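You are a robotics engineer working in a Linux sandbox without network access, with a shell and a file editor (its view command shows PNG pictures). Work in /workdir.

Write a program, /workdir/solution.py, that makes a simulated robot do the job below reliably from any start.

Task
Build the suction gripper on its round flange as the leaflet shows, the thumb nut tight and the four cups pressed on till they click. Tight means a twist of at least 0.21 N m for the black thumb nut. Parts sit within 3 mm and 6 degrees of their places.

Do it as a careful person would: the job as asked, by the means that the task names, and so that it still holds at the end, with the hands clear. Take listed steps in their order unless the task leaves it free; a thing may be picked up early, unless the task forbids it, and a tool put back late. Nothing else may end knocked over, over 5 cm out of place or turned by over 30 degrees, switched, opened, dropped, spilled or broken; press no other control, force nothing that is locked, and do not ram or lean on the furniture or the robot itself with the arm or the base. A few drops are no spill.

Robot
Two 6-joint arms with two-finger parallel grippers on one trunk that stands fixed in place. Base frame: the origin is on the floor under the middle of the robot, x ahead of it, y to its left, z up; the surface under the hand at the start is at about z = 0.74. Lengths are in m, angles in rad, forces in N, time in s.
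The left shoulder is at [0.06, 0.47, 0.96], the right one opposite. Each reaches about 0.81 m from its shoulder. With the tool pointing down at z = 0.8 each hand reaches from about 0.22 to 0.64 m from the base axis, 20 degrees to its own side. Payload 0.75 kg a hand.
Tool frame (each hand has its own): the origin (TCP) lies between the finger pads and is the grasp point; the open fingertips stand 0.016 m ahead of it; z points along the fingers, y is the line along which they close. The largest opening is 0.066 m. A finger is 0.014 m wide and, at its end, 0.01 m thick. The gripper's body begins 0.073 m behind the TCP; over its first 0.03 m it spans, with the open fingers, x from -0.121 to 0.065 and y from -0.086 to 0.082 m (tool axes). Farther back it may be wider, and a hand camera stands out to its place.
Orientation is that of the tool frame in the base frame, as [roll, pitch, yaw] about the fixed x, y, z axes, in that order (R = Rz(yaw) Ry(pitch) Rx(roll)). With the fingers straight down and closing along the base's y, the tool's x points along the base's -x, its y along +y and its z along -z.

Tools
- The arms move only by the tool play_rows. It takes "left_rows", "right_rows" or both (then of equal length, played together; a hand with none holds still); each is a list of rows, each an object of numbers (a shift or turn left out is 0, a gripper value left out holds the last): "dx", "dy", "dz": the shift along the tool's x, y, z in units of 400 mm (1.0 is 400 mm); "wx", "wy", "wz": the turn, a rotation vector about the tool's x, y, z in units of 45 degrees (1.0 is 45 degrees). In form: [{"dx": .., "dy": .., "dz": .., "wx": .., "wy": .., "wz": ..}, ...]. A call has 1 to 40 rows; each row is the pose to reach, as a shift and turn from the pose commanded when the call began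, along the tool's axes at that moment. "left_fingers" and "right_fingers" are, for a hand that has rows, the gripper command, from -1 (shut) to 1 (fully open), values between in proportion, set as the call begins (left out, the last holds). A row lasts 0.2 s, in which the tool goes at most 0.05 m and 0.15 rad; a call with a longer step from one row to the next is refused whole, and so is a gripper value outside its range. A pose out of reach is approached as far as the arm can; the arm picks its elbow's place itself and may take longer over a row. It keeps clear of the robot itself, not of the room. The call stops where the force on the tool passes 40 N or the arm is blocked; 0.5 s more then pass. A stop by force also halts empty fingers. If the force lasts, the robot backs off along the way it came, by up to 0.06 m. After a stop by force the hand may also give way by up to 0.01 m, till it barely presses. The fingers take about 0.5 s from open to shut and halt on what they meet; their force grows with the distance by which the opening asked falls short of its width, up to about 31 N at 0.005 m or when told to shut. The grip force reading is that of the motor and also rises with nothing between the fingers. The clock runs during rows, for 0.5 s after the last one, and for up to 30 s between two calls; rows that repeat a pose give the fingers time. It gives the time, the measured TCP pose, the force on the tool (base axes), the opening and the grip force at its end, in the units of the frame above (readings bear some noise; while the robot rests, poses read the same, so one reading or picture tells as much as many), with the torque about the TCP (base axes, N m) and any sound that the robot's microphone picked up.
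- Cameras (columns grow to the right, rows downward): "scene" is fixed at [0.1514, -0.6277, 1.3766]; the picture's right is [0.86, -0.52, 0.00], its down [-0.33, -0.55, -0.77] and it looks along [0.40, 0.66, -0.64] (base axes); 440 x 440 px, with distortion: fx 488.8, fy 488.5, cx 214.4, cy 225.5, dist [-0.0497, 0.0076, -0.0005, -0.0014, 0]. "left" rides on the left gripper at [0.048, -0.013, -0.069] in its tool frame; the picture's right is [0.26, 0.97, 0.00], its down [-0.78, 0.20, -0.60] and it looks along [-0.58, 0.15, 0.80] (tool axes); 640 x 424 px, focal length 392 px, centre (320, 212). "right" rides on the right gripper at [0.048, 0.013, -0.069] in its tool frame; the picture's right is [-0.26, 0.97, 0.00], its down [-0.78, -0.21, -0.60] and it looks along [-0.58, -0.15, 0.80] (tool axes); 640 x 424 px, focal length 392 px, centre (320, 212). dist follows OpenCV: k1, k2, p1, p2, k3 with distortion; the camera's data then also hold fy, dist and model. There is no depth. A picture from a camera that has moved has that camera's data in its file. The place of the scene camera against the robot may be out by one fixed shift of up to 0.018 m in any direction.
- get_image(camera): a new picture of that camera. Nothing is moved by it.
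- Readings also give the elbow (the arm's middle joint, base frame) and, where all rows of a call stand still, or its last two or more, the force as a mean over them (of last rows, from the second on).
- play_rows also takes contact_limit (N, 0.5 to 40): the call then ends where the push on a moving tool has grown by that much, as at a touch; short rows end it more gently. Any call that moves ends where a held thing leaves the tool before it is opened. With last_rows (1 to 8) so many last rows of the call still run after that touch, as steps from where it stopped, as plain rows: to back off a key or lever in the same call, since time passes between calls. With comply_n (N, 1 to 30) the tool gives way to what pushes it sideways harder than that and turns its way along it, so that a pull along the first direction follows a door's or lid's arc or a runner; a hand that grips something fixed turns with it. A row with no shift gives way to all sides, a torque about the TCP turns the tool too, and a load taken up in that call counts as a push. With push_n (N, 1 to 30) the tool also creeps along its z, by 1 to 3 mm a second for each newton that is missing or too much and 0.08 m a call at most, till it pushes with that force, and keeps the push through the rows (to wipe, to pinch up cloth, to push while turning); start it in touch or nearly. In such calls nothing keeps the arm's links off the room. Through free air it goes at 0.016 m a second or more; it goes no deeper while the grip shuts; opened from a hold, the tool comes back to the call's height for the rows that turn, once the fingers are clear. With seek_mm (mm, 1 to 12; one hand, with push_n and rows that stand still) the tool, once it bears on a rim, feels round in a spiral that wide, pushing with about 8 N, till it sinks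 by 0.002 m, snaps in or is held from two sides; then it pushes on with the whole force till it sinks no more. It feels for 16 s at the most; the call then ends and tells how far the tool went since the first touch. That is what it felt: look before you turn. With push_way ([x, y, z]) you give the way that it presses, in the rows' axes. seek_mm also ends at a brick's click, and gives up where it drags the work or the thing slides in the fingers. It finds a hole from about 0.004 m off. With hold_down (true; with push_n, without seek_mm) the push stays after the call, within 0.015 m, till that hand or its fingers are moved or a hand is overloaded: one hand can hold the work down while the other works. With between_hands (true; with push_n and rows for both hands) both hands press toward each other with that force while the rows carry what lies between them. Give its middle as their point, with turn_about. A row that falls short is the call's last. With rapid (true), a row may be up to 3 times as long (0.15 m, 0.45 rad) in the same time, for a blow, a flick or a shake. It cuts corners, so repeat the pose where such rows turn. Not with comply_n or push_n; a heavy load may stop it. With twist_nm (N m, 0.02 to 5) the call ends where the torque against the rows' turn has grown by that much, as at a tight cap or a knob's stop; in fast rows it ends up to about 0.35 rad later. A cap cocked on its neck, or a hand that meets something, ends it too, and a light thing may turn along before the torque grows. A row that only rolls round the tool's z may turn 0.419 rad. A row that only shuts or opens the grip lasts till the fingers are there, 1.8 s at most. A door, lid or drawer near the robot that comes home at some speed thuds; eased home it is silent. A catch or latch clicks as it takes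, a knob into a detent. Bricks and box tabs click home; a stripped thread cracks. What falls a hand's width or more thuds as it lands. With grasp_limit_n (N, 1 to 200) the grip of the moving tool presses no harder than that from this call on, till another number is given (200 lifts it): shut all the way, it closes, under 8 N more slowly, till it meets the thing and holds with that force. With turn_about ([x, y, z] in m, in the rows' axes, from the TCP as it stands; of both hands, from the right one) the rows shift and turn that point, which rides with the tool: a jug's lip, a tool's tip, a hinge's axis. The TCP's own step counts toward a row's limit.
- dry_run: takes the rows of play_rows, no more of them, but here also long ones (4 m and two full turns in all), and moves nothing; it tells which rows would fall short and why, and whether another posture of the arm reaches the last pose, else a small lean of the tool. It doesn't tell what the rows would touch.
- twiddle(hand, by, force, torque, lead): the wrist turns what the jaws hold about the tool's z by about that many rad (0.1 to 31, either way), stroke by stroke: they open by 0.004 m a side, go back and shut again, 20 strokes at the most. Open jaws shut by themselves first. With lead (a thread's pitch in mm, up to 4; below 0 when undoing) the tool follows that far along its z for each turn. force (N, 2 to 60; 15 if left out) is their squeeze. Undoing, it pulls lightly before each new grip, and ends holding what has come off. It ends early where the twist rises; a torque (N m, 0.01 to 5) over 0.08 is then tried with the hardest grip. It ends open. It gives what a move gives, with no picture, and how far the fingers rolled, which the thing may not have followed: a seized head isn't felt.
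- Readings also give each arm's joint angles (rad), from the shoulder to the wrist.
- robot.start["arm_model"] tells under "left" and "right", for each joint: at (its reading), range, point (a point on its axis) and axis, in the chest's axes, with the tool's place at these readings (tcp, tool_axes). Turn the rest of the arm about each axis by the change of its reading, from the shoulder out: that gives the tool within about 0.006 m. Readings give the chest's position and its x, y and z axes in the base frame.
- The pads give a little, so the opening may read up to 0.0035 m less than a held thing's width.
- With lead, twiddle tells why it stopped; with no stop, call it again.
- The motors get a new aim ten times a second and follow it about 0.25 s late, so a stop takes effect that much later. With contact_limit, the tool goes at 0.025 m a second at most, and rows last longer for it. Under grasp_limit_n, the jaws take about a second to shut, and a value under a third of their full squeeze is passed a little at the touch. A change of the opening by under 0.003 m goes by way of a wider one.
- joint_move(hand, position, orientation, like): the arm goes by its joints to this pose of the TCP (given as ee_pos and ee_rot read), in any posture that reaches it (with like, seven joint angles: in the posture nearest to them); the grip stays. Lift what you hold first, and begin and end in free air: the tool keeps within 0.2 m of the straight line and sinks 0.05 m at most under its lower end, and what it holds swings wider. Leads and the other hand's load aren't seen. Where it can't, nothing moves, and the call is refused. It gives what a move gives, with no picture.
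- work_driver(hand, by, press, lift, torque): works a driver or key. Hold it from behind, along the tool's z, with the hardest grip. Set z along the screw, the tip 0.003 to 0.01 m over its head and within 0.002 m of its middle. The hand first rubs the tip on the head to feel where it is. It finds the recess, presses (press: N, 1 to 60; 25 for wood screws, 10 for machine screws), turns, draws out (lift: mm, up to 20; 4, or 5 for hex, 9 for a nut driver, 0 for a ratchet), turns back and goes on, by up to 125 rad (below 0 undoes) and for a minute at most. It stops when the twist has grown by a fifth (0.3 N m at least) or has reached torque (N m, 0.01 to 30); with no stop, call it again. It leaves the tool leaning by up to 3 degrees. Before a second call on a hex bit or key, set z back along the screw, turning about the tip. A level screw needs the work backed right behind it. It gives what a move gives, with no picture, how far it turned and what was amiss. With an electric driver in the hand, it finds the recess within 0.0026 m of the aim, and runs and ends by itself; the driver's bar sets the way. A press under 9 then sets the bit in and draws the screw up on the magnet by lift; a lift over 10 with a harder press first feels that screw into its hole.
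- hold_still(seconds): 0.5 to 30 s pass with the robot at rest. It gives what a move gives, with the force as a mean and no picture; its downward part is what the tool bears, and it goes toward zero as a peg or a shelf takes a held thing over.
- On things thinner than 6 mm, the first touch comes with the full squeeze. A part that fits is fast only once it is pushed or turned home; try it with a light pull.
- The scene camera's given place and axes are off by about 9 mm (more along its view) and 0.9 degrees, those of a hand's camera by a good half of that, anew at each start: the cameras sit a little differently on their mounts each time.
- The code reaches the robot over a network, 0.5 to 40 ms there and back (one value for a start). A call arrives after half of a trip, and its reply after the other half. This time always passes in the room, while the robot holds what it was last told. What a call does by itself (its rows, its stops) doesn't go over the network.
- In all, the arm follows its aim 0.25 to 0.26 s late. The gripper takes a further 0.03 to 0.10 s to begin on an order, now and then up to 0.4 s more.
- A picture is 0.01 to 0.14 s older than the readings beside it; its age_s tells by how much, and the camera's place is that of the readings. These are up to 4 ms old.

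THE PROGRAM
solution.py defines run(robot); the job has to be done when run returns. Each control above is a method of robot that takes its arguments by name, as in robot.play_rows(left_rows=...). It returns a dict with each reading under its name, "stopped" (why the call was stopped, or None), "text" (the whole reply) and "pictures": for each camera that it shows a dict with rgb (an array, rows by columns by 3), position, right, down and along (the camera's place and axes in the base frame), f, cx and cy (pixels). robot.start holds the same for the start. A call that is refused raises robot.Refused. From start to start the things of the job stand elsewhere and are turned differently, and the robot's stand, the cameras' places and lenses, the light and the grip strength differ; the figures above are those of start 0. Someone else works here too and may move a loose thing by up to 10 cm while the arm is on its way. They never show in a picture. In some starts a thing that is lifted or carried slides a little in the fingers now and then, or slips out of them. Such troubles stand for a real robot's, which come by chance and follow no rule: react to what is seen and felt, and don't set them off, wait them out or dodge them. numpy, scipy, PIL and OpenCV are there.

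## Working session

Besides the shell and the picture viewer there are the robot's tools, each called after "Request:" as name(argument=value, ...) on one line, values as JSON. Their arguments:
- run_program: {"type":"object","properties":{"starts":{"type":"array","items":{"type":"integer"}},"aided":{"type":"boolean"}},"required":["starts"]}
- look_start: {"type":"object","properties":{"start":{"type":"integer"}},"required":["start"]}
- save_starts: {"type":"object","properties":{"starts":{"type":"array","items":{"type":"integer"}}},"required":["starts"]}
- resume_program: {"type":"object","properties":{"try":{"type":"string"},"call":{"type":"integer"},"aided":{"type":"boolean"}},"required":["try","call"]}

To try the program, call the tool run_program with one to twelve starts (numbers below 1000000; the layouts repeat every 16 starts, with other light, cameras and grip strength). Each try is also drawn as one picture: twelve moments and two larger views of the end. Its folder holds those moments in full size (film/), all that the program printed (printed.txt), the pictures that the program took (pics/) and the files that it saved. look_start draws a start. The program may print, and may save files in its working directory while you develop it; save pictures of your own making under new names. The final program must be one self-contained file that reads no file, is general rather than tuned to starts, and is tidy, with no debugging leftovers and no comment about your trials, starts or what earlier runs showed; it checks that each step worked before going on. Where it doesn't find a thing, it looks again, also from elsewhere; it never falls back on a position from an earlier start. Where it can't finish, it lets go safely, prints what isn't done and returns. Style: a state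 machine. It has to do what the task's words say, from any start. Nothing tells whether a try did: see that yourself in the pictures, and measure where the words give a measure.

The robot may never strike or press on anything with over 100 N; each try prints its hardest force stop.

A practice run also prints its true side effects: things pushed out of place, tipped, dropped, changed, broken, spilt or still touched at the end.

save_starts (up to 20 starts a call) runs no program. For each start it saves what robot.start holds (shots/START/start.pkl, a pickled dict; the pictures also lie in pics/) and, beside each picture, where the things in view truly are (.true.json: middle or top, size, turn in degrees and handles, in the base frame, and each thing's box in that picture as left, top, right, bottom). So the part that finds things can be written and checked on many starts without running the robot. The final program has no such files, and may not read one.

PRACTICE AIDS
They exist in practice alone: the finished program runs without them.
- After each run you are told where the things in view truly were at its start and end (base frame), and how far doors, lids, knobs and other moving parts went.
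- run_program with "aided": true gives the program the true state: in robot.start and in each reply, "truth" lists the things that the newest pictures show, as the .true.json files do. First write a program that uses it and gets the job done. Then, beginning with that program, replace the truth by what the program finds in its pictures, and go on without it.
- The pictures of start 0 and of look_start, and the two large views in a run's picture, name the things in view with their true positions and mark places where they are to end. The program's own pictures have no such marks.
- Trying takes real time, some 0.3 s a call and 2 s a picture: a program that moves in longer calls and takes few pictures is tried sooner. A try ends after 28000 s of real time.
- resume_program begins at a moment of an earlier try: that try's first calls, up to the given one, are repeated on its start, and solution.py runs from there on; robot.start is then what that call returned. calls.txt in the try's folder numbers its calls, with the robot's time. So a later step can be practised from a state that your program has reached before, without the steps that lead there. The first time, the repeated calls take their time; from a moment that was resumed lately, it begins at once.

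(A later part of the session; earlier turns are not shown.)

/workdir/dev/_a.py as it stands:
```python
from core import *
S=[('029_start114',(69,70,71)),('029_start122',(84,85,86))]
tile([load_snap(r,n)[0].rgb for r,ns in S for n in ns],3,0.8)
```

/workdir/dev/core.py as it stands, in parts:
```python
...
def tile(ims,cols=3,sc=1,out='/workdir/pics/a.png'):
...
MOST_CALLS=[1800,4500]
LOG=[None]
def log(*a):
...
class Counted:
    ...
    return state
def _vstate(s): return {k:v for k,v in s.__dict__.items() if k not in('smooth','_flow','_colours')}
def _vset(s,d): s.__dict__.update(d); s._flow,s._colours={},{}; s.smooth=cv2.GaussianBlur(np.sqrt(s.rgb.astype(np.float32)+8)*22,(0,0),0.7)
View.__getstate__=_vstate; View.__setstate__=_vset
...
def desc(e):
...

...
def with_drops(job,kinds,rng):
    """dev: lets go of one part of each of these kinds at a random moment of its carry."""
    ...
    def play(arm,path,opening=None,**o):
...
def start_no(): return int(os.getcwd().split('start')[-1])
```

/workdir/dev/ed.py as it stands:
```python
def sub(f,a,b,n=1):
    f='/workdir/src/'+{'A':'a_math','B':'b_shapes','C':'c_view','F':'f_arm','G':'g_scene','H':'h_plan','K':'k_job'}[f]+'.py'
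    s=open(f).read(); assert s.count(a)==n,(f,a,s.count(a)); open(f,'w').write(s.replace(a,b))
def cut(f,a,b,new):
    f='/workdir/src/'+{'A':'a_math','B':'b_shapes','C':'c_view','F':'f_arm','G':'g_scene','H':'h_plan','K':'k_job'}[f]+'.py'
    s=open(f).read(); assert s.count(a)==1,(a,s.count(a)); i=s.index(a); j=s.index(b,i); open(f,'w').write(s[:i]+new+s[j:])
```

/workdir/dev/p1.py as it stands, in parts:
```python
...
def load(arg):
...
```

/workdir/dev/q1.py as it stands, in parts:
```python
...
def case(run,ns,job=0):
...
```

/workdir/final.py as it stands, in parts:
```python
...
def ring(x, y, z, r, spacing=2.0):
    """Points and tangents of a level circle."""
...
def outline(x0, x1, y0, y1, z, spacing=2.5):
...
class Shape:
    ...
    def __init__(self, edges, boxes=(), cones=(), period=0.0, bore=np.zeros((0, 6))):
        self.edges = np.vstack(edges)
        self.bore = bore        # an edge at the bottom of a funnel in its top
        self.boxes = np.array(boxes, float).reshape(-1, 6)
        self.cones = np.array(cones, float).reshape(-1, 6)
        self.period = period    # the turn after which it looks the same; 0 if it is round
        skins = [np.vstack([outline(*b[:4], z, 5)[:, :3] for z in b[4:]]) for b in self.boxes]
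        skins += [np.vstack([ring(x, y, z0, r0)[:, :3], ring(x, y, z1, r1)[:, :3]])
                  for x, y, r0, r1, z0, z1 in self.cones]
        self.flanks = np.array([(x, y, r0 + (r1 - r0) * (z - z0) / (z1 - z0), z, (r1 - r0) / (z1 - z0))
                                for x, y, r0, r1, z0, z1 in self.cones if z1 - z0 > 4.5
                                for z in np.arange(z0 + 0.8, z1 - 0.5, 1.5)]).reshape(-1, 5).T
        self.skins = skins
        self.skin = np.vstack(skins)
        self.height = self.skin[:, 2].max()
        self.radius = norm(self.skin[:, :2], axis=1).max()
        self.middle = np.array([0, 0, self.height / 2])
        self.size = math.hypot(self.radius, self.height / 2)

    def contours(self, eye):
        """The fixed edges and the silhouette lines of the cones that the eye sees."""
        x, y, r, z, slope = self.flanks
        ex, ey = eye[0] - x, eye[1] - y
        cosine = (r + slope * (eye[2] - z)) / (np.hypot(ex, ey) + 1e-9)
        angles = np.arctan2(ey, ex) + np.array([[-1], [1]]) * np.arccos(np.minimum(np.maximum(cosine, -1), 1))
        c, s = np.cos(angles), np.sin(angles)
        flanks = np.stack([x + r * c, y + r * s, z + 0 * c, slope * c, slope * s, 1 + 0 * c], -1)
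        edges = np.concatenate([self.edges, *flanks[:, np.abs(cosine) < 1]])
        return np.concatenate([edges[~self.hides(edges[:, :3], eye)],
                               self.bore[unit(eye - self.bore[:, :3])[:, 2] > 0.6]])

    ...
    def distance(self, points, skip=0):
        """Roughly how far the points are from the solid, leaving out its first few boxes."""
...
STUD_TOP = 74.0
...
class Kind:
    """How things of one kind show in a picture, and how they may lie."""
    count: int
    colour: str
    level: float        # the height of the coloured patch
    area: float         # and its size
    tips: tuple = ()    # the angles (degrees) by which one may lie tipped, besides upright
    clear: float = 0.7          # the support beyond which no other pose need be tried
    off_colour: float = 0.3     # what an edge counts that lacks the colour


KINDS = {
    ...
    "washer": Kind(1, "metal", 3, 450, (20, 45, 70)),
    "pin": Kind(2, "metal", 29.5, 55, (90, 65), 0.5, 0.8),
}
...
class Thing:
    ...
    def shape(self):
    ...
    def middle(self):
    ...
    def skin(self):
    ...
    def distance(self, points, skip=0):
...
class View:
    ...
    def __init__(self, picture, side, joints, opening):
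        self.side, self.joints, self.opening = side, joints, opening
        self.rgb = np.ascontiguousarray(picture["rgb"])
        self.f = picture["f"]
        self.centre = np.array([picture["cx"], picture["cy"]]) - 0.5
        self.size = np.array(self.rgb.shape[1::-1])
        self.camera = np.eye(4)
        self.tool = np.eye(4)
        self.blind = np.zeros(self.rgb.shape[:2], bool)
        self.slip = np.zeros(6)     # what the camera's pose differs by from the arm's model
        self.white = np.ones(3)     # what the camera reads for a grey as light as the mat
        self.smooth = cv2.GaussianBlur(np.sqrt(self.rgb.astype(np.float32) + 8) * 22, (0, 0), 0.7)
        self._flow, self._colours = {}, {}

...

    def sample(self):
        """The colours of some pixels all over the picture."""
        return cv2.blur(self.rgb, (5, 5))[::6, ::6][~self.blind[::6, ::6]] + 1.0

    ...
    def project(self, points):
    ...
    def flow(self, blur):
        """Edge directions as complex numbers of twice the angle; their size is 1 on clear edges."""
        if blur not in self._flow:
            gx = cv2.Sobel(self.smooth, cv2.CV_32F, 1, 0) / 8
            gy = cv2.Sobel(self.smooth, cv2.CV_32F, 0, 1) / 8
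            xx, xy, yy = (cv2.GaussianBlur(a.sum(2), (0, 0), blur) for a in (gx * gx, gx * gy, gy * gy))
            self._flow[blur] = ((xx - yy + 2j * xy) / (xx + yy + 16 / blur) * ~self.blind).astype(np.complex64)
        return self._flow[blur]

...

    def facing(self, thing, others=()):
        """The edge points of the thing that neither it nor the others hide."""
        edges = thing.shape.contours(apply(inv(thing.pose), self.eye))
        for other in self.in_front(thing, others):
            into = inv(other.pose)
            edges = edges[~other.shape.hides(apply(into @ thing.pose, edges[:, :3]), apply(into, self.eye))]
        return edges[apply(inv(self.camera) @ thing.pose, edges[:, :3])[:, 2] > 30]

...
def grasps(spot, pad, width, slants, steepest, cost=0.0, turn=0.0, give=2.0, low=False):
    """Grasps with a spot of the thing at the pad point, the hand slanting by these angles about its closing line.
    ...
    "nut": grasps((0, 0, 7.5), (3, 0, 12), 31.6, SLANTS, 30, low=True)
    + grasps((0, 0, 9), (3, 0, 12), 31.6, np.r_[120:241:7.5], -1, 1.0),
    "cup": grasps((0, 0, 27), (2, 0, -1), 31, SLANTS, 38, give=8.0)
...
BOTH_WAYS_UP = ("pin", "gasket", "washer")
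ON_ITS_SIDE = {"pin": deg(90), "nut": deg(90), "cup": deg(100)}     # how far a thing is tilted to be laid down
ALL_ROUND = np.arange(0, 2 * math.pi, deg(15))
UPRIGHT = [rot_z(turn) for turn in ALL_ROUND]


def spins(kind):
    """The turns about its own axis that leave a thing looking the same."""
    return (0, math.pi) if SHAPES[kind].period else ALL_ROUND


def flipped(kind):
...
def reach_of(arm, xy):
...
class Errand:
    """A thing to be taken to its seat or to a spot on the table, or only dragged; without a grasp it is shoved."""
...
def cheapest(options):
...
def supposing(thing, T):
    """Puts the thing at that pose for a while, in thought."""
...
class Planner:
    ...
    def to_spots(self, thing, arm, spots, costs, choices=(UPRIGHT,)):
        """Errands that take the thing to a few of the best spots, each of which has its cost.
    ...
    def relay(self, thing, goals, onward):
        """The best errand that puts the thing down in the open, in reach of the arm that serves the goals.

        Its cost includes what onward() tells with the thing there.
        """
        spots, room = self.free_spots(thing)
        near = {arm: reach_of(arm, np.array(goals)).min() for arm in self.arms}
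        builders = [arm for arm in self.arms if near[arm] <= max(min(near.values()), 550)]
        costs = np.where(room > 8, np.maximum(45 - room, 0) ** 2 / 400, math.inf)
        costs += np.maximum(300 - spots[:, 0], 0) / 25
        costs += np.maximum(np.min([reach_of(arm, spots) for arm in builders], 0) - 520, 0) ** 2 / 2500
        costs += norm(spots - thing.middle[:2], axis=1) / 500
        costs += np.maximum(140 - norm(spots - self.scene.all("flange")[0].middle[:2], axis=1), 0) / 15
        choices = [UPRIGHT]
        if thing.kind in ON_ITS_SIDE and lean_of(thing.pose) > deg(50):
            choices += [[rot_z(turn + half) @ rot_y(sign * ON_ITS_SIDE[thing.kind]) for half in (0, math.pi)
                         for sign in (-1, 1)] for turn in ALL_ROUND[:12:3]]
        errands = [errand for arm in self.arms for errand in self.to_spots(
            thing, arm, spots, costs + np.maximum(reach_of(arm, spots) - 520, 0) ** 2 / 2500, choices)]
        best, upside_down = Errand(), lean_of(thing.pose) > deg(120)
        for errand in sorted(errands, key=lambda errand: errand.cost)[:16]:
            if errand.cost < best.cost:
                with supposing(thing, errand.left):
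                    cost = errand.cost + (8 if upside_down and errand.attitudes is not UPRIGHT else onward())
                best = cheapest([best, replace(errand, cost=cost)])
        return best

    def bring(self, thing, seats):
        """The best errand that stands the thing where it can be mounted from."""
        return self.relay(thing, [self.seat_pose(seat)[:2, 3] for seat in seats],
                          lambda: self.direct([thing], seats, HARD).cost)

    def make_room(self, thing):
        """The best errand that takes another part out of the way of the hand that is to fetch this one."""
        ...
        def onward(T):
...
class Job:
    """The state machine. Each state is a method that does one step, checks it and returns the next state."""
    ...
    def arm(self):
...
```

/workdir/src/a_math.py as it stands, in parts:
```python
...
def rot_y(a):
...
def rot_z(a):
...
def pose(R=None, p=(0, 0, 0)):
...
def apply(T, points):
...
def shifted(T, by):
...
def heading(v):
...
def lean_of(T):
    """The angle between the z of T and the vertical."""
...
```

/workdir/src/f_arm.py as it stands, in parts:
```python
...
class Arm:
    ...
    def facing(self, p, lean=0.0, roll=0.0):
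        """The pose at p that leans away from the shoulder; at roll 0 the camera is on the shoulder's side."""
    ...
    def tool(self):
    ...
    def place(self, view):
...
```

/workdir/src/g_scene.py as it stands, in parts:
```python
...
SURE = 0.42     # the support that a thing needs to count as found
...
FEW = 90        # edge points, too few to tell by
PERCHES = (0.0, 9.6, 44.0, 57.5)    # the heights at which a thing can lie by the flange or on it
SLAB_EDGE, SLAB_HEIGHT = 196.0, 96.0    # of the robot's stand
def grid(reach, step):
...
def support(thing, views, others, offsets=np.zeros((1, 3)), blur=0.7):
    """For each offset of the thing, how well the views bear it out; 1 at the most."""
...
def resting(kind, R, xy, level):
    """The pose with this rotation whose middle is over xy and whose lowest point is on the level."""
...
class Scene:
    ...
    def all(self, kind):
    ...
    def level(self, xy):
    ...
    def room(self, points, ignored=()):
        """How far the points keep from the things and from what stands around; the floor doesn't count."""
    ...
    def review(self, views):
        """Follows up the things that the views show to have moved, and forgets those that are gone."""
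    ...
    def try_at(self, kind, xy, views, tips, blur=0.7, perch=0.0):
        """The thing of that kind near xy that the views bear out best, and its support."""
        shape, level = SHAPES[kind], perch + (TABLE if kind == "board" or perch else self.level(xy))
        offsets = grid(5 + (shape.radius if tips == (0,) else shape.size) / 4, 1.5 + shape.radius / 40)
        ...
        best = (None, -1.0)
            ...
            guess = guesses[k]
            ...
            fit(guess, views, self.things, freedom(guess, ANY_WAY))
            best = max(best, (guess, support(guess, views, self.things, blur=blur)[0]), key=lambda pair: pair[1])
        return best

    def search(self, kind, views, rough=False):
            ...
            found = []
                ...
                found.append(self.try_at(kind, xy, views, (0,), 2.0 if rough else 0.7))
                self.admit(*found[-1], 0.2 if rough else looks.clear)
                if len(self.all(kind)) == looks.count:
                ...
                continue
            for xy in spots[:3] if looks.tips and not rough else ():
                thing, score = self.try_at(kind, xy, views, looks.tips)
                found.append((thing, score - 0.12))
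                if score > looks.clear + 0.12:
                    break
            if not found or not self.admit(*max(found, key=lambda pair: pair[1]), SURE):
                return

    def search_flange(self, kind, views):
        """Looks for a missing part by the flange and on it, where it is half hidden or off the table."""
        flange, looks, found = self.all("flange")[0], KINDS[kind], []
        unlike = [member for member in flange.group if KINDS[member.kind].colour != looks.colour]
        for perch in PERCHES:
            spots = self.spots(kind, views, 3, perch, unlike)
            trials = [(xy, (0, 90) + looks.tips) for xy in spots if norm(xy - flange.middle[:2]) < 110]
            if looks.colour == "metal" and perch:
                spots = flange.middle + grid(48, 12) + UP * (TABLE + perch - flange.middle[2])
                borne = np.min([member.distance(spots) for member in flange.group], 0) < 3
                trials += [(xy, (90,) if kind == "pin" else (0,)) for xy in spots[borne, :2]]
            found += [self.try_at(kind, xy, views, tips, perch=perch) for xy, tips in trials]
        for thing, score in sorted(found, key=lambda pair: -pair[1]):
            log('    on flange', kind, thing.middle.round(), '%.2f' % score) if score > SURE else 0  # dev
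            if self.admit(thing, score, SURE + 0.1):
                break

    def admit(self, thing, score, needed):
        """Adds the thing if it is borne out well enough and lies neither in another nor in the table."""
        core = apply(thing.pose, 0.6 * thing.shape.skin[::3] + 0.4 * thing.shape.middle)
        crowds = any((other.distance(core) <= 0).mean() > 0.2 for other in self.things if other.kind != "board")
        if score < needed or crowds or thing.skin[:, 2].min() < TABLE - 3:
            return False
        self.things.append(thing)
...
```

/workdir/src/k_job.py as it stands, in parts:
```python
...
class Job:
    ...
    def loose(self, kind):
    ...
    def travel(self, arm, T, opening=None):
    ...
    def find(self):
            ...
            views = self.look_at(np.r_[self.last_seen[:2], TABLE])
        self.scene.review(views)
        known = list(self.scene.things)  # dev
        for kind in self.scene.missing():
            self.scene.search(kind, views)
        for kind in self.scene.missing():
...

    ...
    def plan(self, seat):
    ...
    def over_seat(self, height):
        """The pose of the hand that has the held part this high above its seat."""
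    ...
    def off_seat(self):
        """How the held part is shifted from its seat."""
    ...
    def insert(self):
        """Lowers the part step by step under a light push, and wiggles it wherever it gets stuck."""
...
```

```bash
cd /workdir/dev; export OMP_NUM_THREADS=1 OPENBLAS_NUM_THREADS=1; cat > _e.py <<'E'
from ed import *
sub('C','''        self.slip = np.zeros(6)     # what the camera's pose differs by from the arm's model
''','''        self.unexplained = 1.0      # 0 where the edges of known things are to be left out of a search
        self.slip = np.zeros(6)     # what the camera's pose differs by from the arm's model
''')
sub('C','''    def sample(self):''','''    def explain(self, things):
        """Lets the edges of these things bear out no other."""
        marks = np.zeros(self.blind.shape, np.uint8)
        for thing in filter(self.sees, things):
            edges = self.facing(thing, things, thing.shape.seams)
            ends = edges[:, None, :3] + np.array([[-2], [2]]) * edges[:, None, 3:]
            cv2.polylines(marks, np.rint(self.project(apply(thing.pose, ends))).astype(np.int32), False, 1, 5)
        self.unexplained, self._flow = marks[..., None] == 0, {}

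    def sample(self):''')
sub('C','''            gx = cv2.Sobel(self.smooth, cv2.CV_32F, 1, 0) / 8
            gy = cv2.Sobel(self.smooth, cv2.CV_32F, 0, 1) / 8
''','''            gx = cv2.Sobel(self.smooth, cv2.CV_32F, 1, 0) / 8 * self.unexplained
            gy = cv2.Sobel(self.smooth, cv2.CV_32F, 0, 1) / 8 * self.unexplained
''')
sub('C','''    def facing(self, thing, others=()):
        """The edge points of the thing that neither it nor the others hide."""
        edges = thing.shape.contours(apply(inv(thing.pose), self.eye))
''','''    def facing(self, thing, others=(), seams=False):
        """The edge points of the thing that neither it nor the others hide."""
        edges = thing.shape.contours(apply(inv(thing.pose), self.eye), seams)
''')
sub('C','self.facing(thing, things, thing.shape.seams)','self.facing(thing, things, True)')
sub('B','''        skins = [np.vstack([outline(*b[:4], z, 5)[:, :3] for z in b[4:]]) for b in self.boxes]
        skins += [np.vstack([ring(x, y, z0, r0)[:, :3], ring(x, y, z1, r1)[:, :3]])
                  for x, y, r0, r1, z0, z1 in self.cones]
''','''        rims = [np.vstack([outline(*b[:4], z, 5) for z in b[4:]]) for b in self.boxes]
        rims += [np.vstack([ring(x, y, z0, r0), ring(x, y, z1, r1)]) for x, y, r0, r1, z0, z1 in self.cones]
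        self.seams = np.vstack(rims)    # all edges of its pieces, also those that are too faint for a fit
''')
sub('B','''        self.skins = skins
        self.skin = np.vstack(skins)
''','''        self.skins = [rim[:, :3] for rim in rims]
        self.skin = np.vstack(self.skins)
''')
sub('B','''    def contours(self, eye):''','''    def contours(self, eye, seams=False):''')
sub('B','''np.concatenate([self.edges, *flanks[:, np.abs(cosine) < 1]])''','''np.concatenate([self.edges, *flanks[:, np.abs(cosine) < 1]] + [self.seams] * seams)''')
E
python3 _e.py; sed -i "s/def _vset(s,d): s.__dict__.update(d);/def _vset(s,d): s.__dict__.update(d); s.unexplained=1.0;/; s/if k not in('smooth','_flow','_colours')/if k not in('smooth','_flow','_colours','unexplained')/" core.py
cat > q4.py <<'E'
from q1 import *
LOG[0]=sys.stdout
C=[('029_start125',(8,9,10)),('029_start117',(14,15,16)),('029_start112',(30,31,32)),('029_start112',(39,40,41)),('029_start127',range(40,54)),('029_start127',range(54,68))]
for r,ns in C:
    S,V=case(r,list(ns)); S.things=[t for t in S.things if not(t.kind=='pin' and t.tipped)]
    fl=S.all('flange')[0]; fl.riders=[t for t in S.things if t.kind=='pin' and norm(t.middle[:2]-fl.middle[:2])<30]
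    for v in V: v.explain(S.things)
    t0=time.time(); print(r,fl.middle.round()); S.search_flange('pin',V); print('%.0fs'%(time.time()-t0))
    if ns==(8,9,10): tile([v.rgb*v.unexplained for v in V],3,.8)
E
python3 q4.py
```

```text
029_start125 [387. 238. 777.]
    on flange pin [341. 140. 744.] 0.47
32s
029_start117 [306.  10. 777.]
    on flange pin [321. -17. 754.] 0.58
    on flange pin [311.  19. 754.] 0.50
    on flange pin [255. -33. 744.] 0.45
    on flange pin [255. -32. 744.] 0.44
    on flange pin [314.  10. 754.] 0.44
    on flange pin [313.  14. 754.] 0.44
35s
029_start112 [454. 129. 777.]
22s
029_start112 [317. 298. 777.]
    on flange pin [344. 298. 754.] 0.60
    on flange pin [344. 295. 754.] 0.55
    on flange pin [344. 295. 754.] 0.52
    on flange pin [343. 304. 754.] 0.44
    on flange pin [344. 290. 754.] 0.43
8s
029_start127 [408. 330. 777.]
    on flange pin [432. 313. 754.] 0.61
    on flange pin [434. 322. 754.] 0.61
    on flange pin [436. 329. 754.] 0.60
    on flange pin [433. 320. 754.] 0.58
    on flange pin [437. 335. 754.] 0.53
    on flange pin [431. 312. 754.] 0.51
39s
029_start127 [408. 330. 776.]
    on flange pin [413. 338. 754.] 0.48
    on flange pin [411. 339. 754.] 0.47
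    on flange pin [402. 342. 754.] 0.46
    on flange pin [425. 336. 754.] 0.46
    on flange pin [425. 335. 754.] 0.45
    on flange pin [401. 343. 754.] 0.45
35s
```

```bash
cd /workdir/dev; export OMP_NUM_THREADS=1 OPENBLAS_NUM_THREADS=1; cat > _e.py <<'E'
from ed import *
sub('G','PERCHES = (0.0, 9.6, 44.0, 57.5)    # the heights at which a thing can lie by the flange or on it',
 'PERCHES = (0.0, 9.6, 25.0, 42.0, 46.0, 57.3, 68.0, 78.0)    # heights at which a thing can be by the flange or on it')
sub('G','''            best = max(best, (guess, support(guess, views, self.things, blur=blur)[0]), key=lambda pair: pair[1])
        return best
''','''            if self.has_room_for(guess):
                best = max(best, (guess, support(guess, views, self.things, blur=blur)[0]), key=lambda pair: pair[1])
        return best

    def has_room_for(self, thing):
        """Whether the thing lies neither in another nor in the table."""
        core = apply(thing.pose, 0.6 * thing.shape.skin[::3] + 0.4 * thing.shape.middle)
        crowds = any((other.distance(core) <= 0).mean() > 0.2 for other in self.things if other.kind != "board")
        return not crowds and thing.skin[:, 2].min() > TABLE - 3
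''')
cut('G','''            for xy in spots[:3] if looks.tips and not rough else ():''','''    def search_flange''','''            for xy in spots[:3] if looks.tips and not rough else ():
                thing, score = self.try_at(kind, xy, views, looks.tips)
                found.append((thing, score - looks.doubt))
                if found[-1][1] > looks.clear:
                    break
            if not self.admit(found, SURE):
                return

''')
sub('G','''                self.admit(*found[-1], 0.2 if rough else looks.clear)''','''                self.admit(found[-1:], 0.2 if rough else looks.clear)''')
s=open('/workdir/src/g_scene.py').read(); i=s.index('    def search_flange')
open('/workdir/src/g_scene.py','w').write(s[:i]+'''    def search_flange(self, kind, views):
        """Looks for a missing part by the flange and on it, where it is half hidden or off the table."""
        flange, looks, found = self.all("flange")[0], KINDS[kind], []
        unlike = [member for member in flange.group if KINDS[member.kind].colour != looks.colour]
        for perch in PERCHES:
            spots = self.spots(kind, views, 3, perch, unlike)
            trials = [(xy, (0, 15, 90) + looks.tips) for xy in spots if norm(xy - flange.middle[:2]) < 110]
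            if looks.colour == "metal":
                spots = flange.middle + grid(72, 12) + UP * (TABLE + perch - flange.middle[2])
                under, over = (np.min([part.distance(spots + k * UP) for part in flange.group], 0) for k in (-1, 1))
                trials += [(xy, (0, 90) if kind == "pin" else (0, 15)) for xy in spots[(under < 2) & (over > 0), :2]]
            found += [self.try_at(kind, xy, views, tips, perch=perch) for xy, tips in trials]
        for thing, score in sorted(found, key=lambda pair: -pair[1])[:4]:  # dev
            log('    on flange', kind, thing.middle.round(), '%.2f' % score, 'lean %.0f' % math.degrees(lean_of(thing.pose))) if thing else 0  # dev
        self.admit(found, SURE)

    def admit(self, found, needed):
        """Adds the best of the things found, if its support is enough. Returns whether it was."""
        thing, score = max(found, key=lambda pair: pair[1], default=(None, 0.0))
        if score >= needed:
            self.things.append(thing)
        return score >= needed
''')
sub('B','''    off_colour: float = 0.3     # what an edge counts that lacks the colour
''','''    off_colour: float = 0.3     # what an edge counts that lacks the colour
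    doubt: float = 0.12         # by how much the support of a tipped one is marked down
''')
sub('B','''(90, 65), 0.5, 0.8),''','''(90, 65), 0.5, 0.8, -0.06),''')
sub('K','''        self.scene.review(views)
''','''        self.scene.review(views)
        for view in views:
            view.explain(self.scene.things)
''')
E
python3 _e.py; sed -i 's/S.search_flange(.pin.,V);/S.search_flange("pin",V);/' q4.py; timeout 550 python3 -u q4.py
```

```text
029_start125 [387. 238. 777.]
    on flange pin [341. 140. 744.] 0.47 lean 90
    on flange pin [350. 145. 756.] 0.18 lean 56
    on flange pin [427. 221. 754.] 0.16 lean 90
    on flange pin [424. 220. 754.] 0.16 lean 90
45s
029_start117 [306.  10. 777.]
    on flange pin [255. -33. 744.] 0.45 lean 90
    on flange pin [255. -32. 744.] 0.44 lean 90
    on flange pin [255. -32. 754.] 0.22 lean 90
    on flange pin [311. -30. 754.] 0.21 lean 90
37s
029_start112 [454. 129. 777.]
    on flange pin [525. 132. 810.] 0.29 lean 28
    on flange pin [547. 141. 799.] 0.21 lean 29
    on flange pin [555. 144. 795.] 0.19 lean 28
    on flange pin [456. 142. 786.] 0.16 lean 90
19s
029_start112 [317. 298. 777.]
    on flange pin [338. 356. 754.] 0.25 lean 90
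    on flange pin [319. 258. 754.] 0.22 lean 90
    on flange pin [317. 258. 754.] 0.21 lean 90
    on flange pin [349. 319. 786.] 0.20 lean 90
8s
029_start127 [408. 330. 777.]
    on flange pin [403. 324. 798.] 0.25 lean 4
    on flange pin [404. 325. 798.] 0.19 lean 5
    on flange pin [450. 311. 763.] 0.17 lean 6
    on flange pin [445. 320. 797.] 0.16 lean 2
36s
029_start127 [408. 330. 776.]
    on flange pin [409. 371. 754.] 0.29 lean 90
    on flange pin [441. 344. 766.] 0.28 lean 9
    on flange pin [411. 369. 754.] 0.26 lean 90
    on flange pin [428. 368. 754.] 0.22 lean 90
29s
```

```bash
cd /workdir/dev; export OMP_NUM_THREADS=1 OPENBLAS_NUM_THREADS=1; cat > _e.py <<'E'
from ed import *
sub('H','''    + grasps((0, 0, 9), (3, 0, 12), 31.6, np.r_[120:241:7.5], -1, 1.0),''','''    + grasps((0, 0, 9), (3, 0, 12), 31.6, np.r_[67.5:293:7.5], -1, 1.0),''')
sub('H','''ON_ITS_SIDE = {"pin": deg(90), "nut": deg(90), "cup": deg(100)}     # how far a thing is tilted to be laid down
''','''ON_ITS_SIDE = {"pin": deg(90), "nut": deg(98), "cup": deg(100)}     # how far a thing is tilted to be laid down
''')
sub('H','''UPRIGHT = [rot_z(turn) for turn in ALL_ROUND]
''','''UPRIGHT = [rot_z(turn) for turn in ALL_ROUND]
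ASLANT = [R @ rot_y(deg(tilt)) for R in UPRIGHT for tilt in (-35, 35)]      # from which a nut drops upright
''')
sub('H','''                         for sign in (-1, 1)] for turn in ALL_ROUND[:12:3]]
''','''                         for sign in (-1, 1)] for turn in ALL_ROUND[:12:3]] + [ASLANT] * (thing.kind == "nut")
''')
sub('H','''            if errand.cost < best.cost:
                with supposing(thing, errand.left):
''','''            if errand.attitudes is ASLANT:
                errand.left = pose(None, np.r_[errand.spot, TABLE])
            if errand.cost < best.cost:
                with supposing(thing, errand.left):
''')
E
python3 _e.py; cat > p4.py <<'E'
# offline: righting of one lying part. p4.py kind tip n
from p1 import *
kind,tip,n=sys.argv[1],float(sys.argv[2]),int(sys.argv[3])
J0={'nut':('029_start121',None),'pin':('029_start127',2),'cup':('029_start122',None)}[kind]
run=J0[0]
for k in range(40):
    J=load(f'{run}:{k}')
    if next(s for s in J.seats if not s.fast).kind==kind and J.moves[J.flange]+(kind!='pin'): break
for seed in range(n):
    rng=np.random.default_rng(seed); J=load(f'{run}:{k}'); S=J.scene
    t=J.loose(kind)[0]; S.things=[o for o in S.things if o.kind!=kind or o is t or o in J.flange.riders]
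    while 1:
        xy=rng.uniform((240,-350),(560,350)); t.pose=resting(kind,rot_z(rng.uniform(0,6.3))@rot_y(deg(tip)),xy,S.level(xy)); t.tipped=True
        if S.room(t.skin,[t])>0.5: break
    print('==',seed,xy.round(),'heading %.0f'%math.degrees(heading(t.pose[:3,2])),'room %.0f'%S.room(t.skin,[t]))
    seat=next(s for s in J.seats if not s.fast)
    for _ in range(6):
        t0=time.time(); e=J.plan(seat); print('  ',desc(e),'%.0fs'%(time.time()-t0))
        if e.cost==math.inf or e.seat: break
        u=e.thing; J.moves[u]+=1
        if e.grasp and e.shift is not None: T=shifted(u.pose,e.shift)
        elif e.grasp:
            T=e.left
            if lean_of(T)>.5 and u.kind in('cup','nut'): T=resting(u.kind,rot_z(heading(T[:3,2]))@rot_y(deg({'cup':70,'nut':90}[u.kind])),e.spot,TABLE)
        else: T=resting(u.kind,u.pose[:3,:3],u.middle[:2]+e.shift[:2]*.85,TABLE)
        u.put(T); u.tipped=lean_of(T)>.05
E
(timeout 500 python3 -u p4.py nut 90 8 > o0.txt; timeout 300 python3 -u p4.py nut 180 3 >> o0.txt) & timeout 570 python3 -u p4.py pin 90 10 > o1.txt; wait; cat o0.txt o1.txt
```

```text
Still running in the background as job /tmp/bash_jobs.1000/4379cec4f0d1 (pid 6452).
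```

```bash
sleep 20; cd /workdir/dev; cat o0.txt o1.txt
```

```text
== 0 [ 444. -161.] heading 15 room 20
   r nut    (443,-161) cost 24.7 take 0.1 lean 0 open 16 slant 90 -> [365.  10.] 98 11s
   l nut    (365,10) cost 28.8 take 0.4 lean 7 open 16 slant 97 -> [315. 180.] 98 16s
   l nut    (315,180) cost 34.2 take 0.0 lean 0 open 16 slant 90 -> [315. 180.] 98 13s
   l nut    (315,180) cost 40.2 take 0.0 lean 0 open 16 slant 90 -> [315. 180.] 98 14s
   l nut    (315,180) cost 46.2 take 0.0 lean 0 open 16 slant 90 -> [315. 180.] 98 14s
   l nut    (315,180) cost 52.2 take 0.0 lean 0 open 16 slant 90 -> [315. 180.] 98 13s
== 1 [404. 315.] heading 52 room 20
   l nut    (403,315) cost 22.5 take 0.0 lean 0 open 16 slant 90 -> [315. 210.] 98 13s
   l nut    (315,210) cost 28.2 take 0.1 lean 0 open 16 slant 90 -> [315. 210.] 98 13s
   l nut    (315,210) cost 34.2 take 0.1 lean 0 open 16 slant 90 -> [315. 210.] 98 10s
   l nut    (315,210) cost 40.2 take 0.1 lean 0 open 16 slant 90 -> [315. 210.] 98 9s
   l nut    (315,210) cost 46.2 take 0.1 lean 0 open 16 slant 90 -> [315. 210.] 98 10s
   l nut    (315,210) cost 52.2 take 0.1 lean 0 open 16 slant 90 -> [315. 210.] 98 10s
== 2 [ 324. -141.] heading -66 room 20
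   r nut    (323,-141) cost 24.6 take 0.0 lean 0 open 16 slant 90 -> [365.  10.] 98 10s
   l nut    (365,10) cost 28.8 take 0.4 lean 7 open 16 slant 97 -> [315. 180.] 98 13s
   l nut    (315,180) cost 34.2 take 0.0 lean 0 open 16 slant 90 -> [315. 180.] 98 9s
   l nut    (315,180) cost 40.2 take 0.0 lean 0 open 16 slant 90 -> [315. 180.] 98 12s
   l nut    (315,180) cost 46.2 take 0.0 lean 0 open 16 slant 90 -> [315. 180.] 98 13s
   l nut    (315,180) cost 52.2 take 0.0 lean 0 open 16 slant 90 -> [315. 180.] 98 13s
== 3 [ 267. -184.] heading -71 room 20
   r nut    (267,-184) cost 25.1 take 0.5 lean 15 open 16 slant 90 -> [365.  10.] 98 10s
   l nut    (365,10) cost 28.8 take 0.4 lean 7 open 16 slant 97 -> [315. 180.] 98 10s
   l nut    (315,180) cost 34.2 take 0.0 lean 0 open 16 slant 90 -> [315. 180.] 98 8s
   l nut    (315,180) cost 40.2 take 0.0 lean 0 open 16 slant 90 -> [315. 180.] 98 11s
   l nut    (315,180) cost 46.2 take 0.0 lean 0 open 16 slant 90 -> [315. 180.] 98 12s
   l nut    (315,180) cost 52.2 take 0.0 lean 0 open 16 slant 90 -> [315. 180.] 98 13s
== 4 [542.   8.] heading -8 room 20
   r nut    (541,7) cost 14.9 take 4.3 lean 38 open 0 slant 0 -> shove [ 10. -39.   0.] 40s
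   r nut    (550,-24) cost 35.9 take 4.8 lean 33 open 16 slant 120 -> [365.  10.] 98 7s
   l nut    (365,10) cost 35.1 take 0.6 lean 15 open 16 slant 90 -> [315. 180.] 98 10s
   l nut    (315,180) cost 40.2 take 0.0 lean 0 open 16 slant 90 -> [315. 180.] 98 13s
   l nut    (315,180) cost 46.2 take 0.0 lean 0 open 16 slant 90 -> [315. 180.] 98 12s
   l nut    (315,180) cost 52.2 take 0.0 lean 0 open 16 slant 90 -> [315. 180.] 98 13s
== 5 [ 371. -318.] heading 18 room 3
   r nut    (370,-318) cost 8.9 take 3.7 lean 29 open 16 slant 59 -> [365.  10.] 0 3s
   l nut    (365,10) cost 0.6 take 0.5 lean 7 open 16 slant 7 -> seat 0s
== 6 [ 412. -110.] heading 133 room 20
   r nut    (412,-109) cost 24.6 take 0.1 lean 0 open 16 slant 90 -> [365.  10.] 98 12s
   l nut    (365,10) cost 28.8 take 0.4 lean 7 open 16 slant 97 -> [315. 180.] 98 9s
   l nut    (315,180) cost 34.2 take 0.0 lean 0 open 16 slant 90 -> [315. 180.] 98 9s
   l nut    (315,180) cost 40.2 take 0.0 lean 0 open 16 slant 90 -> [315. 180.] 98 10s
   l nut    (315,180) cost 46.2 take 0.0 lean 0 open 16 slant 90 -> [315. 180.] 98 10s
   l nut    (315,180) cost 52.2 take 0.0 lean 0 open 16 slant 90 -> [315. 180.] 98 13s
== 7 [440. 278.] heading -80 room 20
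   l nut    (440,278) cost 22.5 take 0.0 lean 0 open 16 slant 90 -> [315. 210.] 98 9s
   l nut    (315,210) cost 28.2 take 0.1 lean 0 open 16 slant 90 -> [315. 210.] 98 12s
   l nut    (315,210) cost 34.2 take 0.1 lean 0 open 16 slant 90 -> [315. 210.] 98 10s
   l nut    (315,210) cost 40.2 take 0.1 lean 0 open 16 slant 90 -> [315. 210.] 98 10s
   l nut    (315,210) cost 46.2 take 0.1 lean 0 open 16 slant 90 -> [315. 210.] 98 9s
== 0 [ 444. -161.] heading 15 room 20
   none 8s
== 1 [404. 315.] heading 52 room 20
   l nut    (403,315) cost 19.3 take 5.0 lean 45 open 16 slant 135 -> [315. 210.] 98 2s
   l nut    (315,210) cost 28.2 take 0.1 lean 0 open 16 slant 90 -> [315. 210.] 98 9s
   l nut    (315,210) cost 34.2 take 0.1 lean 0 open 16 slant 90 -> [315. 210.] 98 9s
   l nut    (315,210) cost 40.2 take 0.1 lean 0 open 16 slant 90 -> [315. 210.] 98 10s
   l nut    (315,210) cost 46.2 take 0.1 lean 0 open 16 slant 90 -> [315. 210.] 98 7s
   l nut    (315,210) cost 52.2 take 0.1 lean 0 open 16 slant 90 -> [315. 210.] 98 11s
== 2 [ 324. -141.] heading -66 room 20
   r nut    (323,-141) cost 22.0 take 6.0 lean 45 open 16 slant 135 -> [365.  10.] 98 12s
   l nut    (365,10) cost 29.3 take 0.4 lean 7 open 16 slant 82 -> [315. 180.] 98 13s
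   l nut    (315,180) cost 34.2 take 0.2 lean 7 open 16 slant 97 -> [315. 180.] 98 12s
   l nut    (315,180) cost 40.2 take 0.0 lean 0 open 16 slant 90 -> [315. 180.] 98 10s
== 0 [ 444. -161.] heading 15 room 6
   r pin    (443,-161) cost 17.6 take 0.2 lean 0 open 16 slant 90 -> [285.  40.] 90 6s
   l pin    (285,40) cost 11.8 take 5.5 lean 45 open 16 slant 45 -> seat 13s
== 1 [ 544. -132.] heading 153 room 20
   r pin    (543,-131) cost 20.9 take 3.7 lean 29 open 16 slant 59 -> [295.  50.] 90 13s
   l pin    (295,50) cost 11.8 take 5.5 lean 45 open 16 slant 45 -> seat 13s
== 2 [ 324. -141.] heading -66 room 20
   r pin    (323,-141) cost 17.3 take 0.1 lean 0 open 16 slant 90 -> [285.  40.] 90 8s
   l pin    (285,40) cost 11.8 take 5.5 lean 45 open 16 slant 45 -> seat 15s
== 3 [ 267. -184.] heading -71 room 20
   r pin    (267,-184) cost 25.4 take 6.9 lean 37 open 16 slant 52 -> [285.  40.] 90 19s
   l pin    (285,40) cost 11.8 take 5.5 lean 45 open 16 slant 45 -> seat 13s
== 4 [542.   8.] heading -8 room 20
   l pin    (541,7) cost 14.0 take 7.8 lean 45 open 16 slant 45 -> seat 14s
== 5 [498. 216.] heading -174 room 9
   l pin    (497,215) cost 14.0 take 0.2 lean 0 open 16 slant 90 -> [405. 180.] 90 7s
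   l pin    (405,180) cost 11.6 take 5.3 lean 45 open 16 slant 45 -> seat 8s
== 6 [ 456. -119.] heading -115 room 5
   r pin    (455,-119) cost 17.7 take 0.3 lean 0 open 16 slant 90 -> [285.  40.] 90 6s
   l pin    (285,40) cost 11.8 take 5.5 lean 45 open 16 slant 45 -> seat 12s
== 7 [ 312. -140.] heading -45 room 20
   r pin    (312,-139) cost 17.3 take 0.1 lean 0 open 16 slant 90 -> [285.  40.] 90 6s
   l pin    (285,40) cost 11.8 take 5.5 lean 45 open 16 slant 45 -> seat 11s
== 8 [492. 259.] heading 141 room 20
   l pin    (492,258) cost 14.0 take 0.1 lean 0 open 16 slant 90 -> [405. 180.] 90 7s
   l pin    (405,180) cost 11.6 take 5.3 lean 45 open 16 slant 45 -> seat 12s
== 9 [ 518. -149.] heading -142 room 20
   r pin    (518,-149) cost 19.7 take 2.8 lean 20 open 10 slant 70 -> [295.  50.] 90 5s
   l pin    (295,50) cost 11.8 take 5.5 lean 45 open 16 slant 45 -> seat 14s
```

```bash
cd /workdir/dev; export OMP_NUM_THREADS=1 OPENBLAS_NUM_THREADS=1; cat > _e.py <<'E'
from ed import *
cut('H','''        choices = [UPRIGHT]
''','''    def bring(''','''        errands = [errand for arm in self.arms for errand in self.to_spots(
            thing, arm, spots, costs + np.maximum(reach_of(arm, spots) - 520, 0) ** 2 / 2500, ways_to_leave(thing))
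            if errand.arm]
        for errand in errands:
            if errand.attitudes is ASLANT:
                errand.left = pose(None, np.r_[errand.spot, TABLE])
        best, upside_down = Errand(), lean_of(thing.pose) > deg(120)
        for errand in sorted(errands, key=lambda errand: errand.cost + 6 * lean_of(errand.left))[:16]:
            if errand.cost < best.cost:
                lean = lean_of(errand.left)
                with supposing(thing, errand.left):
                    cost = errand.cost + (2.7 * lean ** 2 if upside_down and lean > 1 else onward())
                best = cheapest([best, replace(errand, cost=cost)])
        return best

''')
sub('H','''def spins(kind):''','''def ways_to_leave(thing):
    """Choices of rotations to put the thing down in. One that lies may take several moves to be stood up."""
    choices, lean = [UPRIGHT], lean_of(thing.pose)
    if thing.kind in ON_ITS_SIDE and lean > deg(50):
        choices += [[rot_z(turn + half) @ rot_y(sign * ON_ITS_SIDE[thing.kind]) for half in (0, math.pi)
                     for sign in (-1, 1)] for turn in ALL_ROUND[:12:3]]
        choices += [[R @ DOWN for R in UPRIGHT]] if lean > deg(120) else [ASLANT] * (thing.kind == "nut")
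    return choices


def spins(kind):''')
E
python3 _e.py; (timeout 400 python3 -u p4.py nut 90 7 > o0.txt) & timeout 400 python3 -u p4.py nut 180 6 > o1.txt; wait; cat o0.txt o1.txt
```

```text
== 0 [ 444. -161.] heading 15 room 20
   r nut    (443,-161) cost 9.5 take 1.4 lean 14 open 16 slant 75 -> [365.  10.] 0 4s
   l nut    (365,10) cost 0.6 take 0.5 lean 7 open 16 slant 7 -> seat 0s
== 1 [404. 315.] heading 52 room 20
   l nut    (403,315) cost 5.1 take 2.4 lean 33 open 16 slant 59 -> [315. 210.] 0 7s
   l nut    (315,210) cost 0.1 take 0.1 lean 0 open 16 slant 0 -> seat 0s
== 2 [ 324. -141.] heading -66 room 20
   r nut    (323,-141) cost 6.8 take 1.9 lean 29 open 16 slant 59 -> [365.  10.] 0 5s
   l nut    (365,10) cost 0.6 take 0.5 lean 7 open 16 slant 7 -> seat 0s
== 3 [ 267. -184.] heading -71 room 20
   r nut    (267,-184) cost 7.3 take 2.3 lean 33 open 16 slant 59 -> [365.  10.] 0 5s
   l nut    (365,10) cost 0.6 take 0.5 lean 7 open 16 slant 7 -> seat 0s
== 4 [542.   8.] heading -8 room 20
   r nut    (541,7) cost 14.9 take 4.3 lean 38 open 0 slant 0 -> shove [ 10. -39.   0.] 41s
   r nut    (550,-24) cost 35.9 take 4.8 lean 33 open 16 slant 120 -> [365.  10.] 98 6s
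   l nut    (365,10) cost 18.4 take 1.7 lean 26 open 16 slant 67 -> [315. 180.] 0 6s
   l nut    (315,180) cost 0.1 take 0.1 lean 0 open 16 slant 0 -> seat 0s
== 5 [ 371. -318.] heading 18 room 3
   r nut    (370,-318) cost 8.9 take 3.7 lean 29 open 16 slant 59 -> [365.  10.] 0 4s
   l nut    (365,10) cost 0.6 take 0.5 lean 7 open 16 slant 7 -> seat 0s
== 6 [ 412. -110.] heading 133 room 20
   l nut    (412,-109) cost 6.7 take 4.4 lean 39 open 16 slant 52 -> [315. 180.] 0 8s
   l nut    (315,180) cost 0.1 take 0.1 lean 0 open 16 slant 0 -> seat 0s
== 0 [ 444. -161.] heading 15 room 20
   r nut    (443,-161) cost 31.6 take 0.2 lean 0 open 16 slant 180 -> [365. -30.] 180 8s
   r nut    (365,-30) cost 15.1 take 1.4 lean 21 open 16 slant 75 -> [365.  10.] 0 7s
   l nut    (365,10) cost 0.6 take 0.5 lean 7 open 16 slant 7 -> seat 0s
== 1 [404. 315.] heading 52 room 20
   l nut    (403,315) cost 19.2 take 5.0 lean 45 open 16 slant 135 -> [315. 210.] 98 2s
   l nut    (315,210) cost 10.4 take 1.9 lean 29 open 16 slant 59 -> [315. 210.] 0 6s
   l nut    (315,210) cost 0.1 take 0.1 lean 0 open 16 slant 0 -> seat 0s
== 2 [ 324. -141.] heading -66 room 20
   r nut    (323,-141) cost 21.9 take 6.0 lean 45 open 16 slant 135 -> [365.  10.] 98 14s
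   l nut    (365,10) cost 12.0 take 1.2 lean 22 open 16 slant 67 -> [315. 180.] 0 6s
   l nut    (315,180) cost 0.1 take 0.1 lean 0 open 16 slant 0 -> seat 0s
== 3 [ 267. -184.] heading -71 room 20
   r nut    (267,-184) cost 21.3 take 5.2 lean 45 open 16 slant 135 -> [365.  10.] 98 11s
   l nut    (365,10) cost 12.0 take 1.2 lean 22 open 16 slant 67 -> [315. 180.] 0 6s
   l nut    (315,180) cost 0.1 take 0.1 lean 0 open 16 slant 0 -> seat 0s
== 4 [542.   8.] heading -8 room 20
   r nut    (541,7) cost 22.3 take 6.3 lean 45 open 16 slant 135 -> [365.  10.] 98 7s
   l nut    (365,10) cost 12.0 take 1.2 lean 22 open 16 slant 67 -> [315. 180.] 0 6s
   l nut    (315,180) cost 0.1 take 0.1 lean 0 open 16 slant 0 -> seat 0s
== 5 [560. 107.] heading 85 room 20
   l flange (454,170) cost 16.5 take 0.2 lean 0 open 16 slant 0 -> drag [-30.  52.   0.] 36s
   l nut    (559,106) cost 31.9 take 1.7 lean 22 open 16 slant 157 -> [415.  80.] 180 6s
   l nut    (415,80) cost 14.6 take 1.1 lean 7 open 16 slant 82 -> [415.  80.] 0 4s
   l nut    (415,80) cost 0.3 take 0.3 lean 0 open 16 slant 0 -> seat 0s
```

```bash
cd /workdir/dev; cat >> core.py <<'E'
def drops_over(job,kinds,rng,radius=42):
    """dev: lets go of one part of each of these kinds somewhere over the flange."""
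    kinds=list(kinds); plain=Job.align
    def align(self):
        if self.thing.kind not in kinds: return plain(self)
        kinds.remove(self.thing.kind); arm=self.arm; a=rng.uniform(0,6.3); r=rng.uniform(2,radius)
        seat=self.errand.seat; T=shifted(self.over_seat(max(seat.entry+rng.uniform(14,40),STUD_TOP+12-seat.place[2]-46*(seat.base=='frame'))),(r*math.cos(a),r*math.sin(a),0))
        self.travel(arm,T); log('  FORCED DROP',self.thing.kind,(arm.tool@self.hold)[:3,3].round(),'off',self.off_seat().round())
        arm.play([arm.aim]*2,arm.opening+5); arm.play([arm.aim]*4,0)
        return self.recover
    Job.align=align
def flips(job,n):
    left=[n]; plain=Job.plan
    def plan(self,seat):
        if seat.kind=='nut' and left[0] and not seat.part and self.loose('nut'):
            t=self.loose('nut')[0]
            if t.pose[2,2]>-.9: left[0]-=1; t.pose=t.pose@flipped('nut'); t.tipped=True; log('  FORCED FLIP')
        return plain(self,seat)
    Job.plan=plan
E
cat > wrap_drop.py <<'E'
import sys,os; sys.path.insert(0,'/workdir/dev')
import core, numpy as np
@core.guarded
def run(robot):
    n=core.start_no(); rng=np.random.default_rng(n); J=core.Job(robot); core.MOST_CALLS[:]=1300,3000
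    over,flight,flips=[(['pin','gasket','cup'],['washer'],0),(['washer','cup'],['pin'],1),(['pin','frame','nut'],['cup'],0),(['cup'],['pin'],2)][n%4]
    core.with_drops(J,flight,rng); core.drops_over(J,over,rng); core.flips(J,flips); J.run()
E
cp wrap_drop.py ../solution.py; python3 build.py
```

```text
long 741 123 if self.reply["stopped"] or any(words in self.reply["text"] for words 
unused: []
undefined: set()
2443 lines
```

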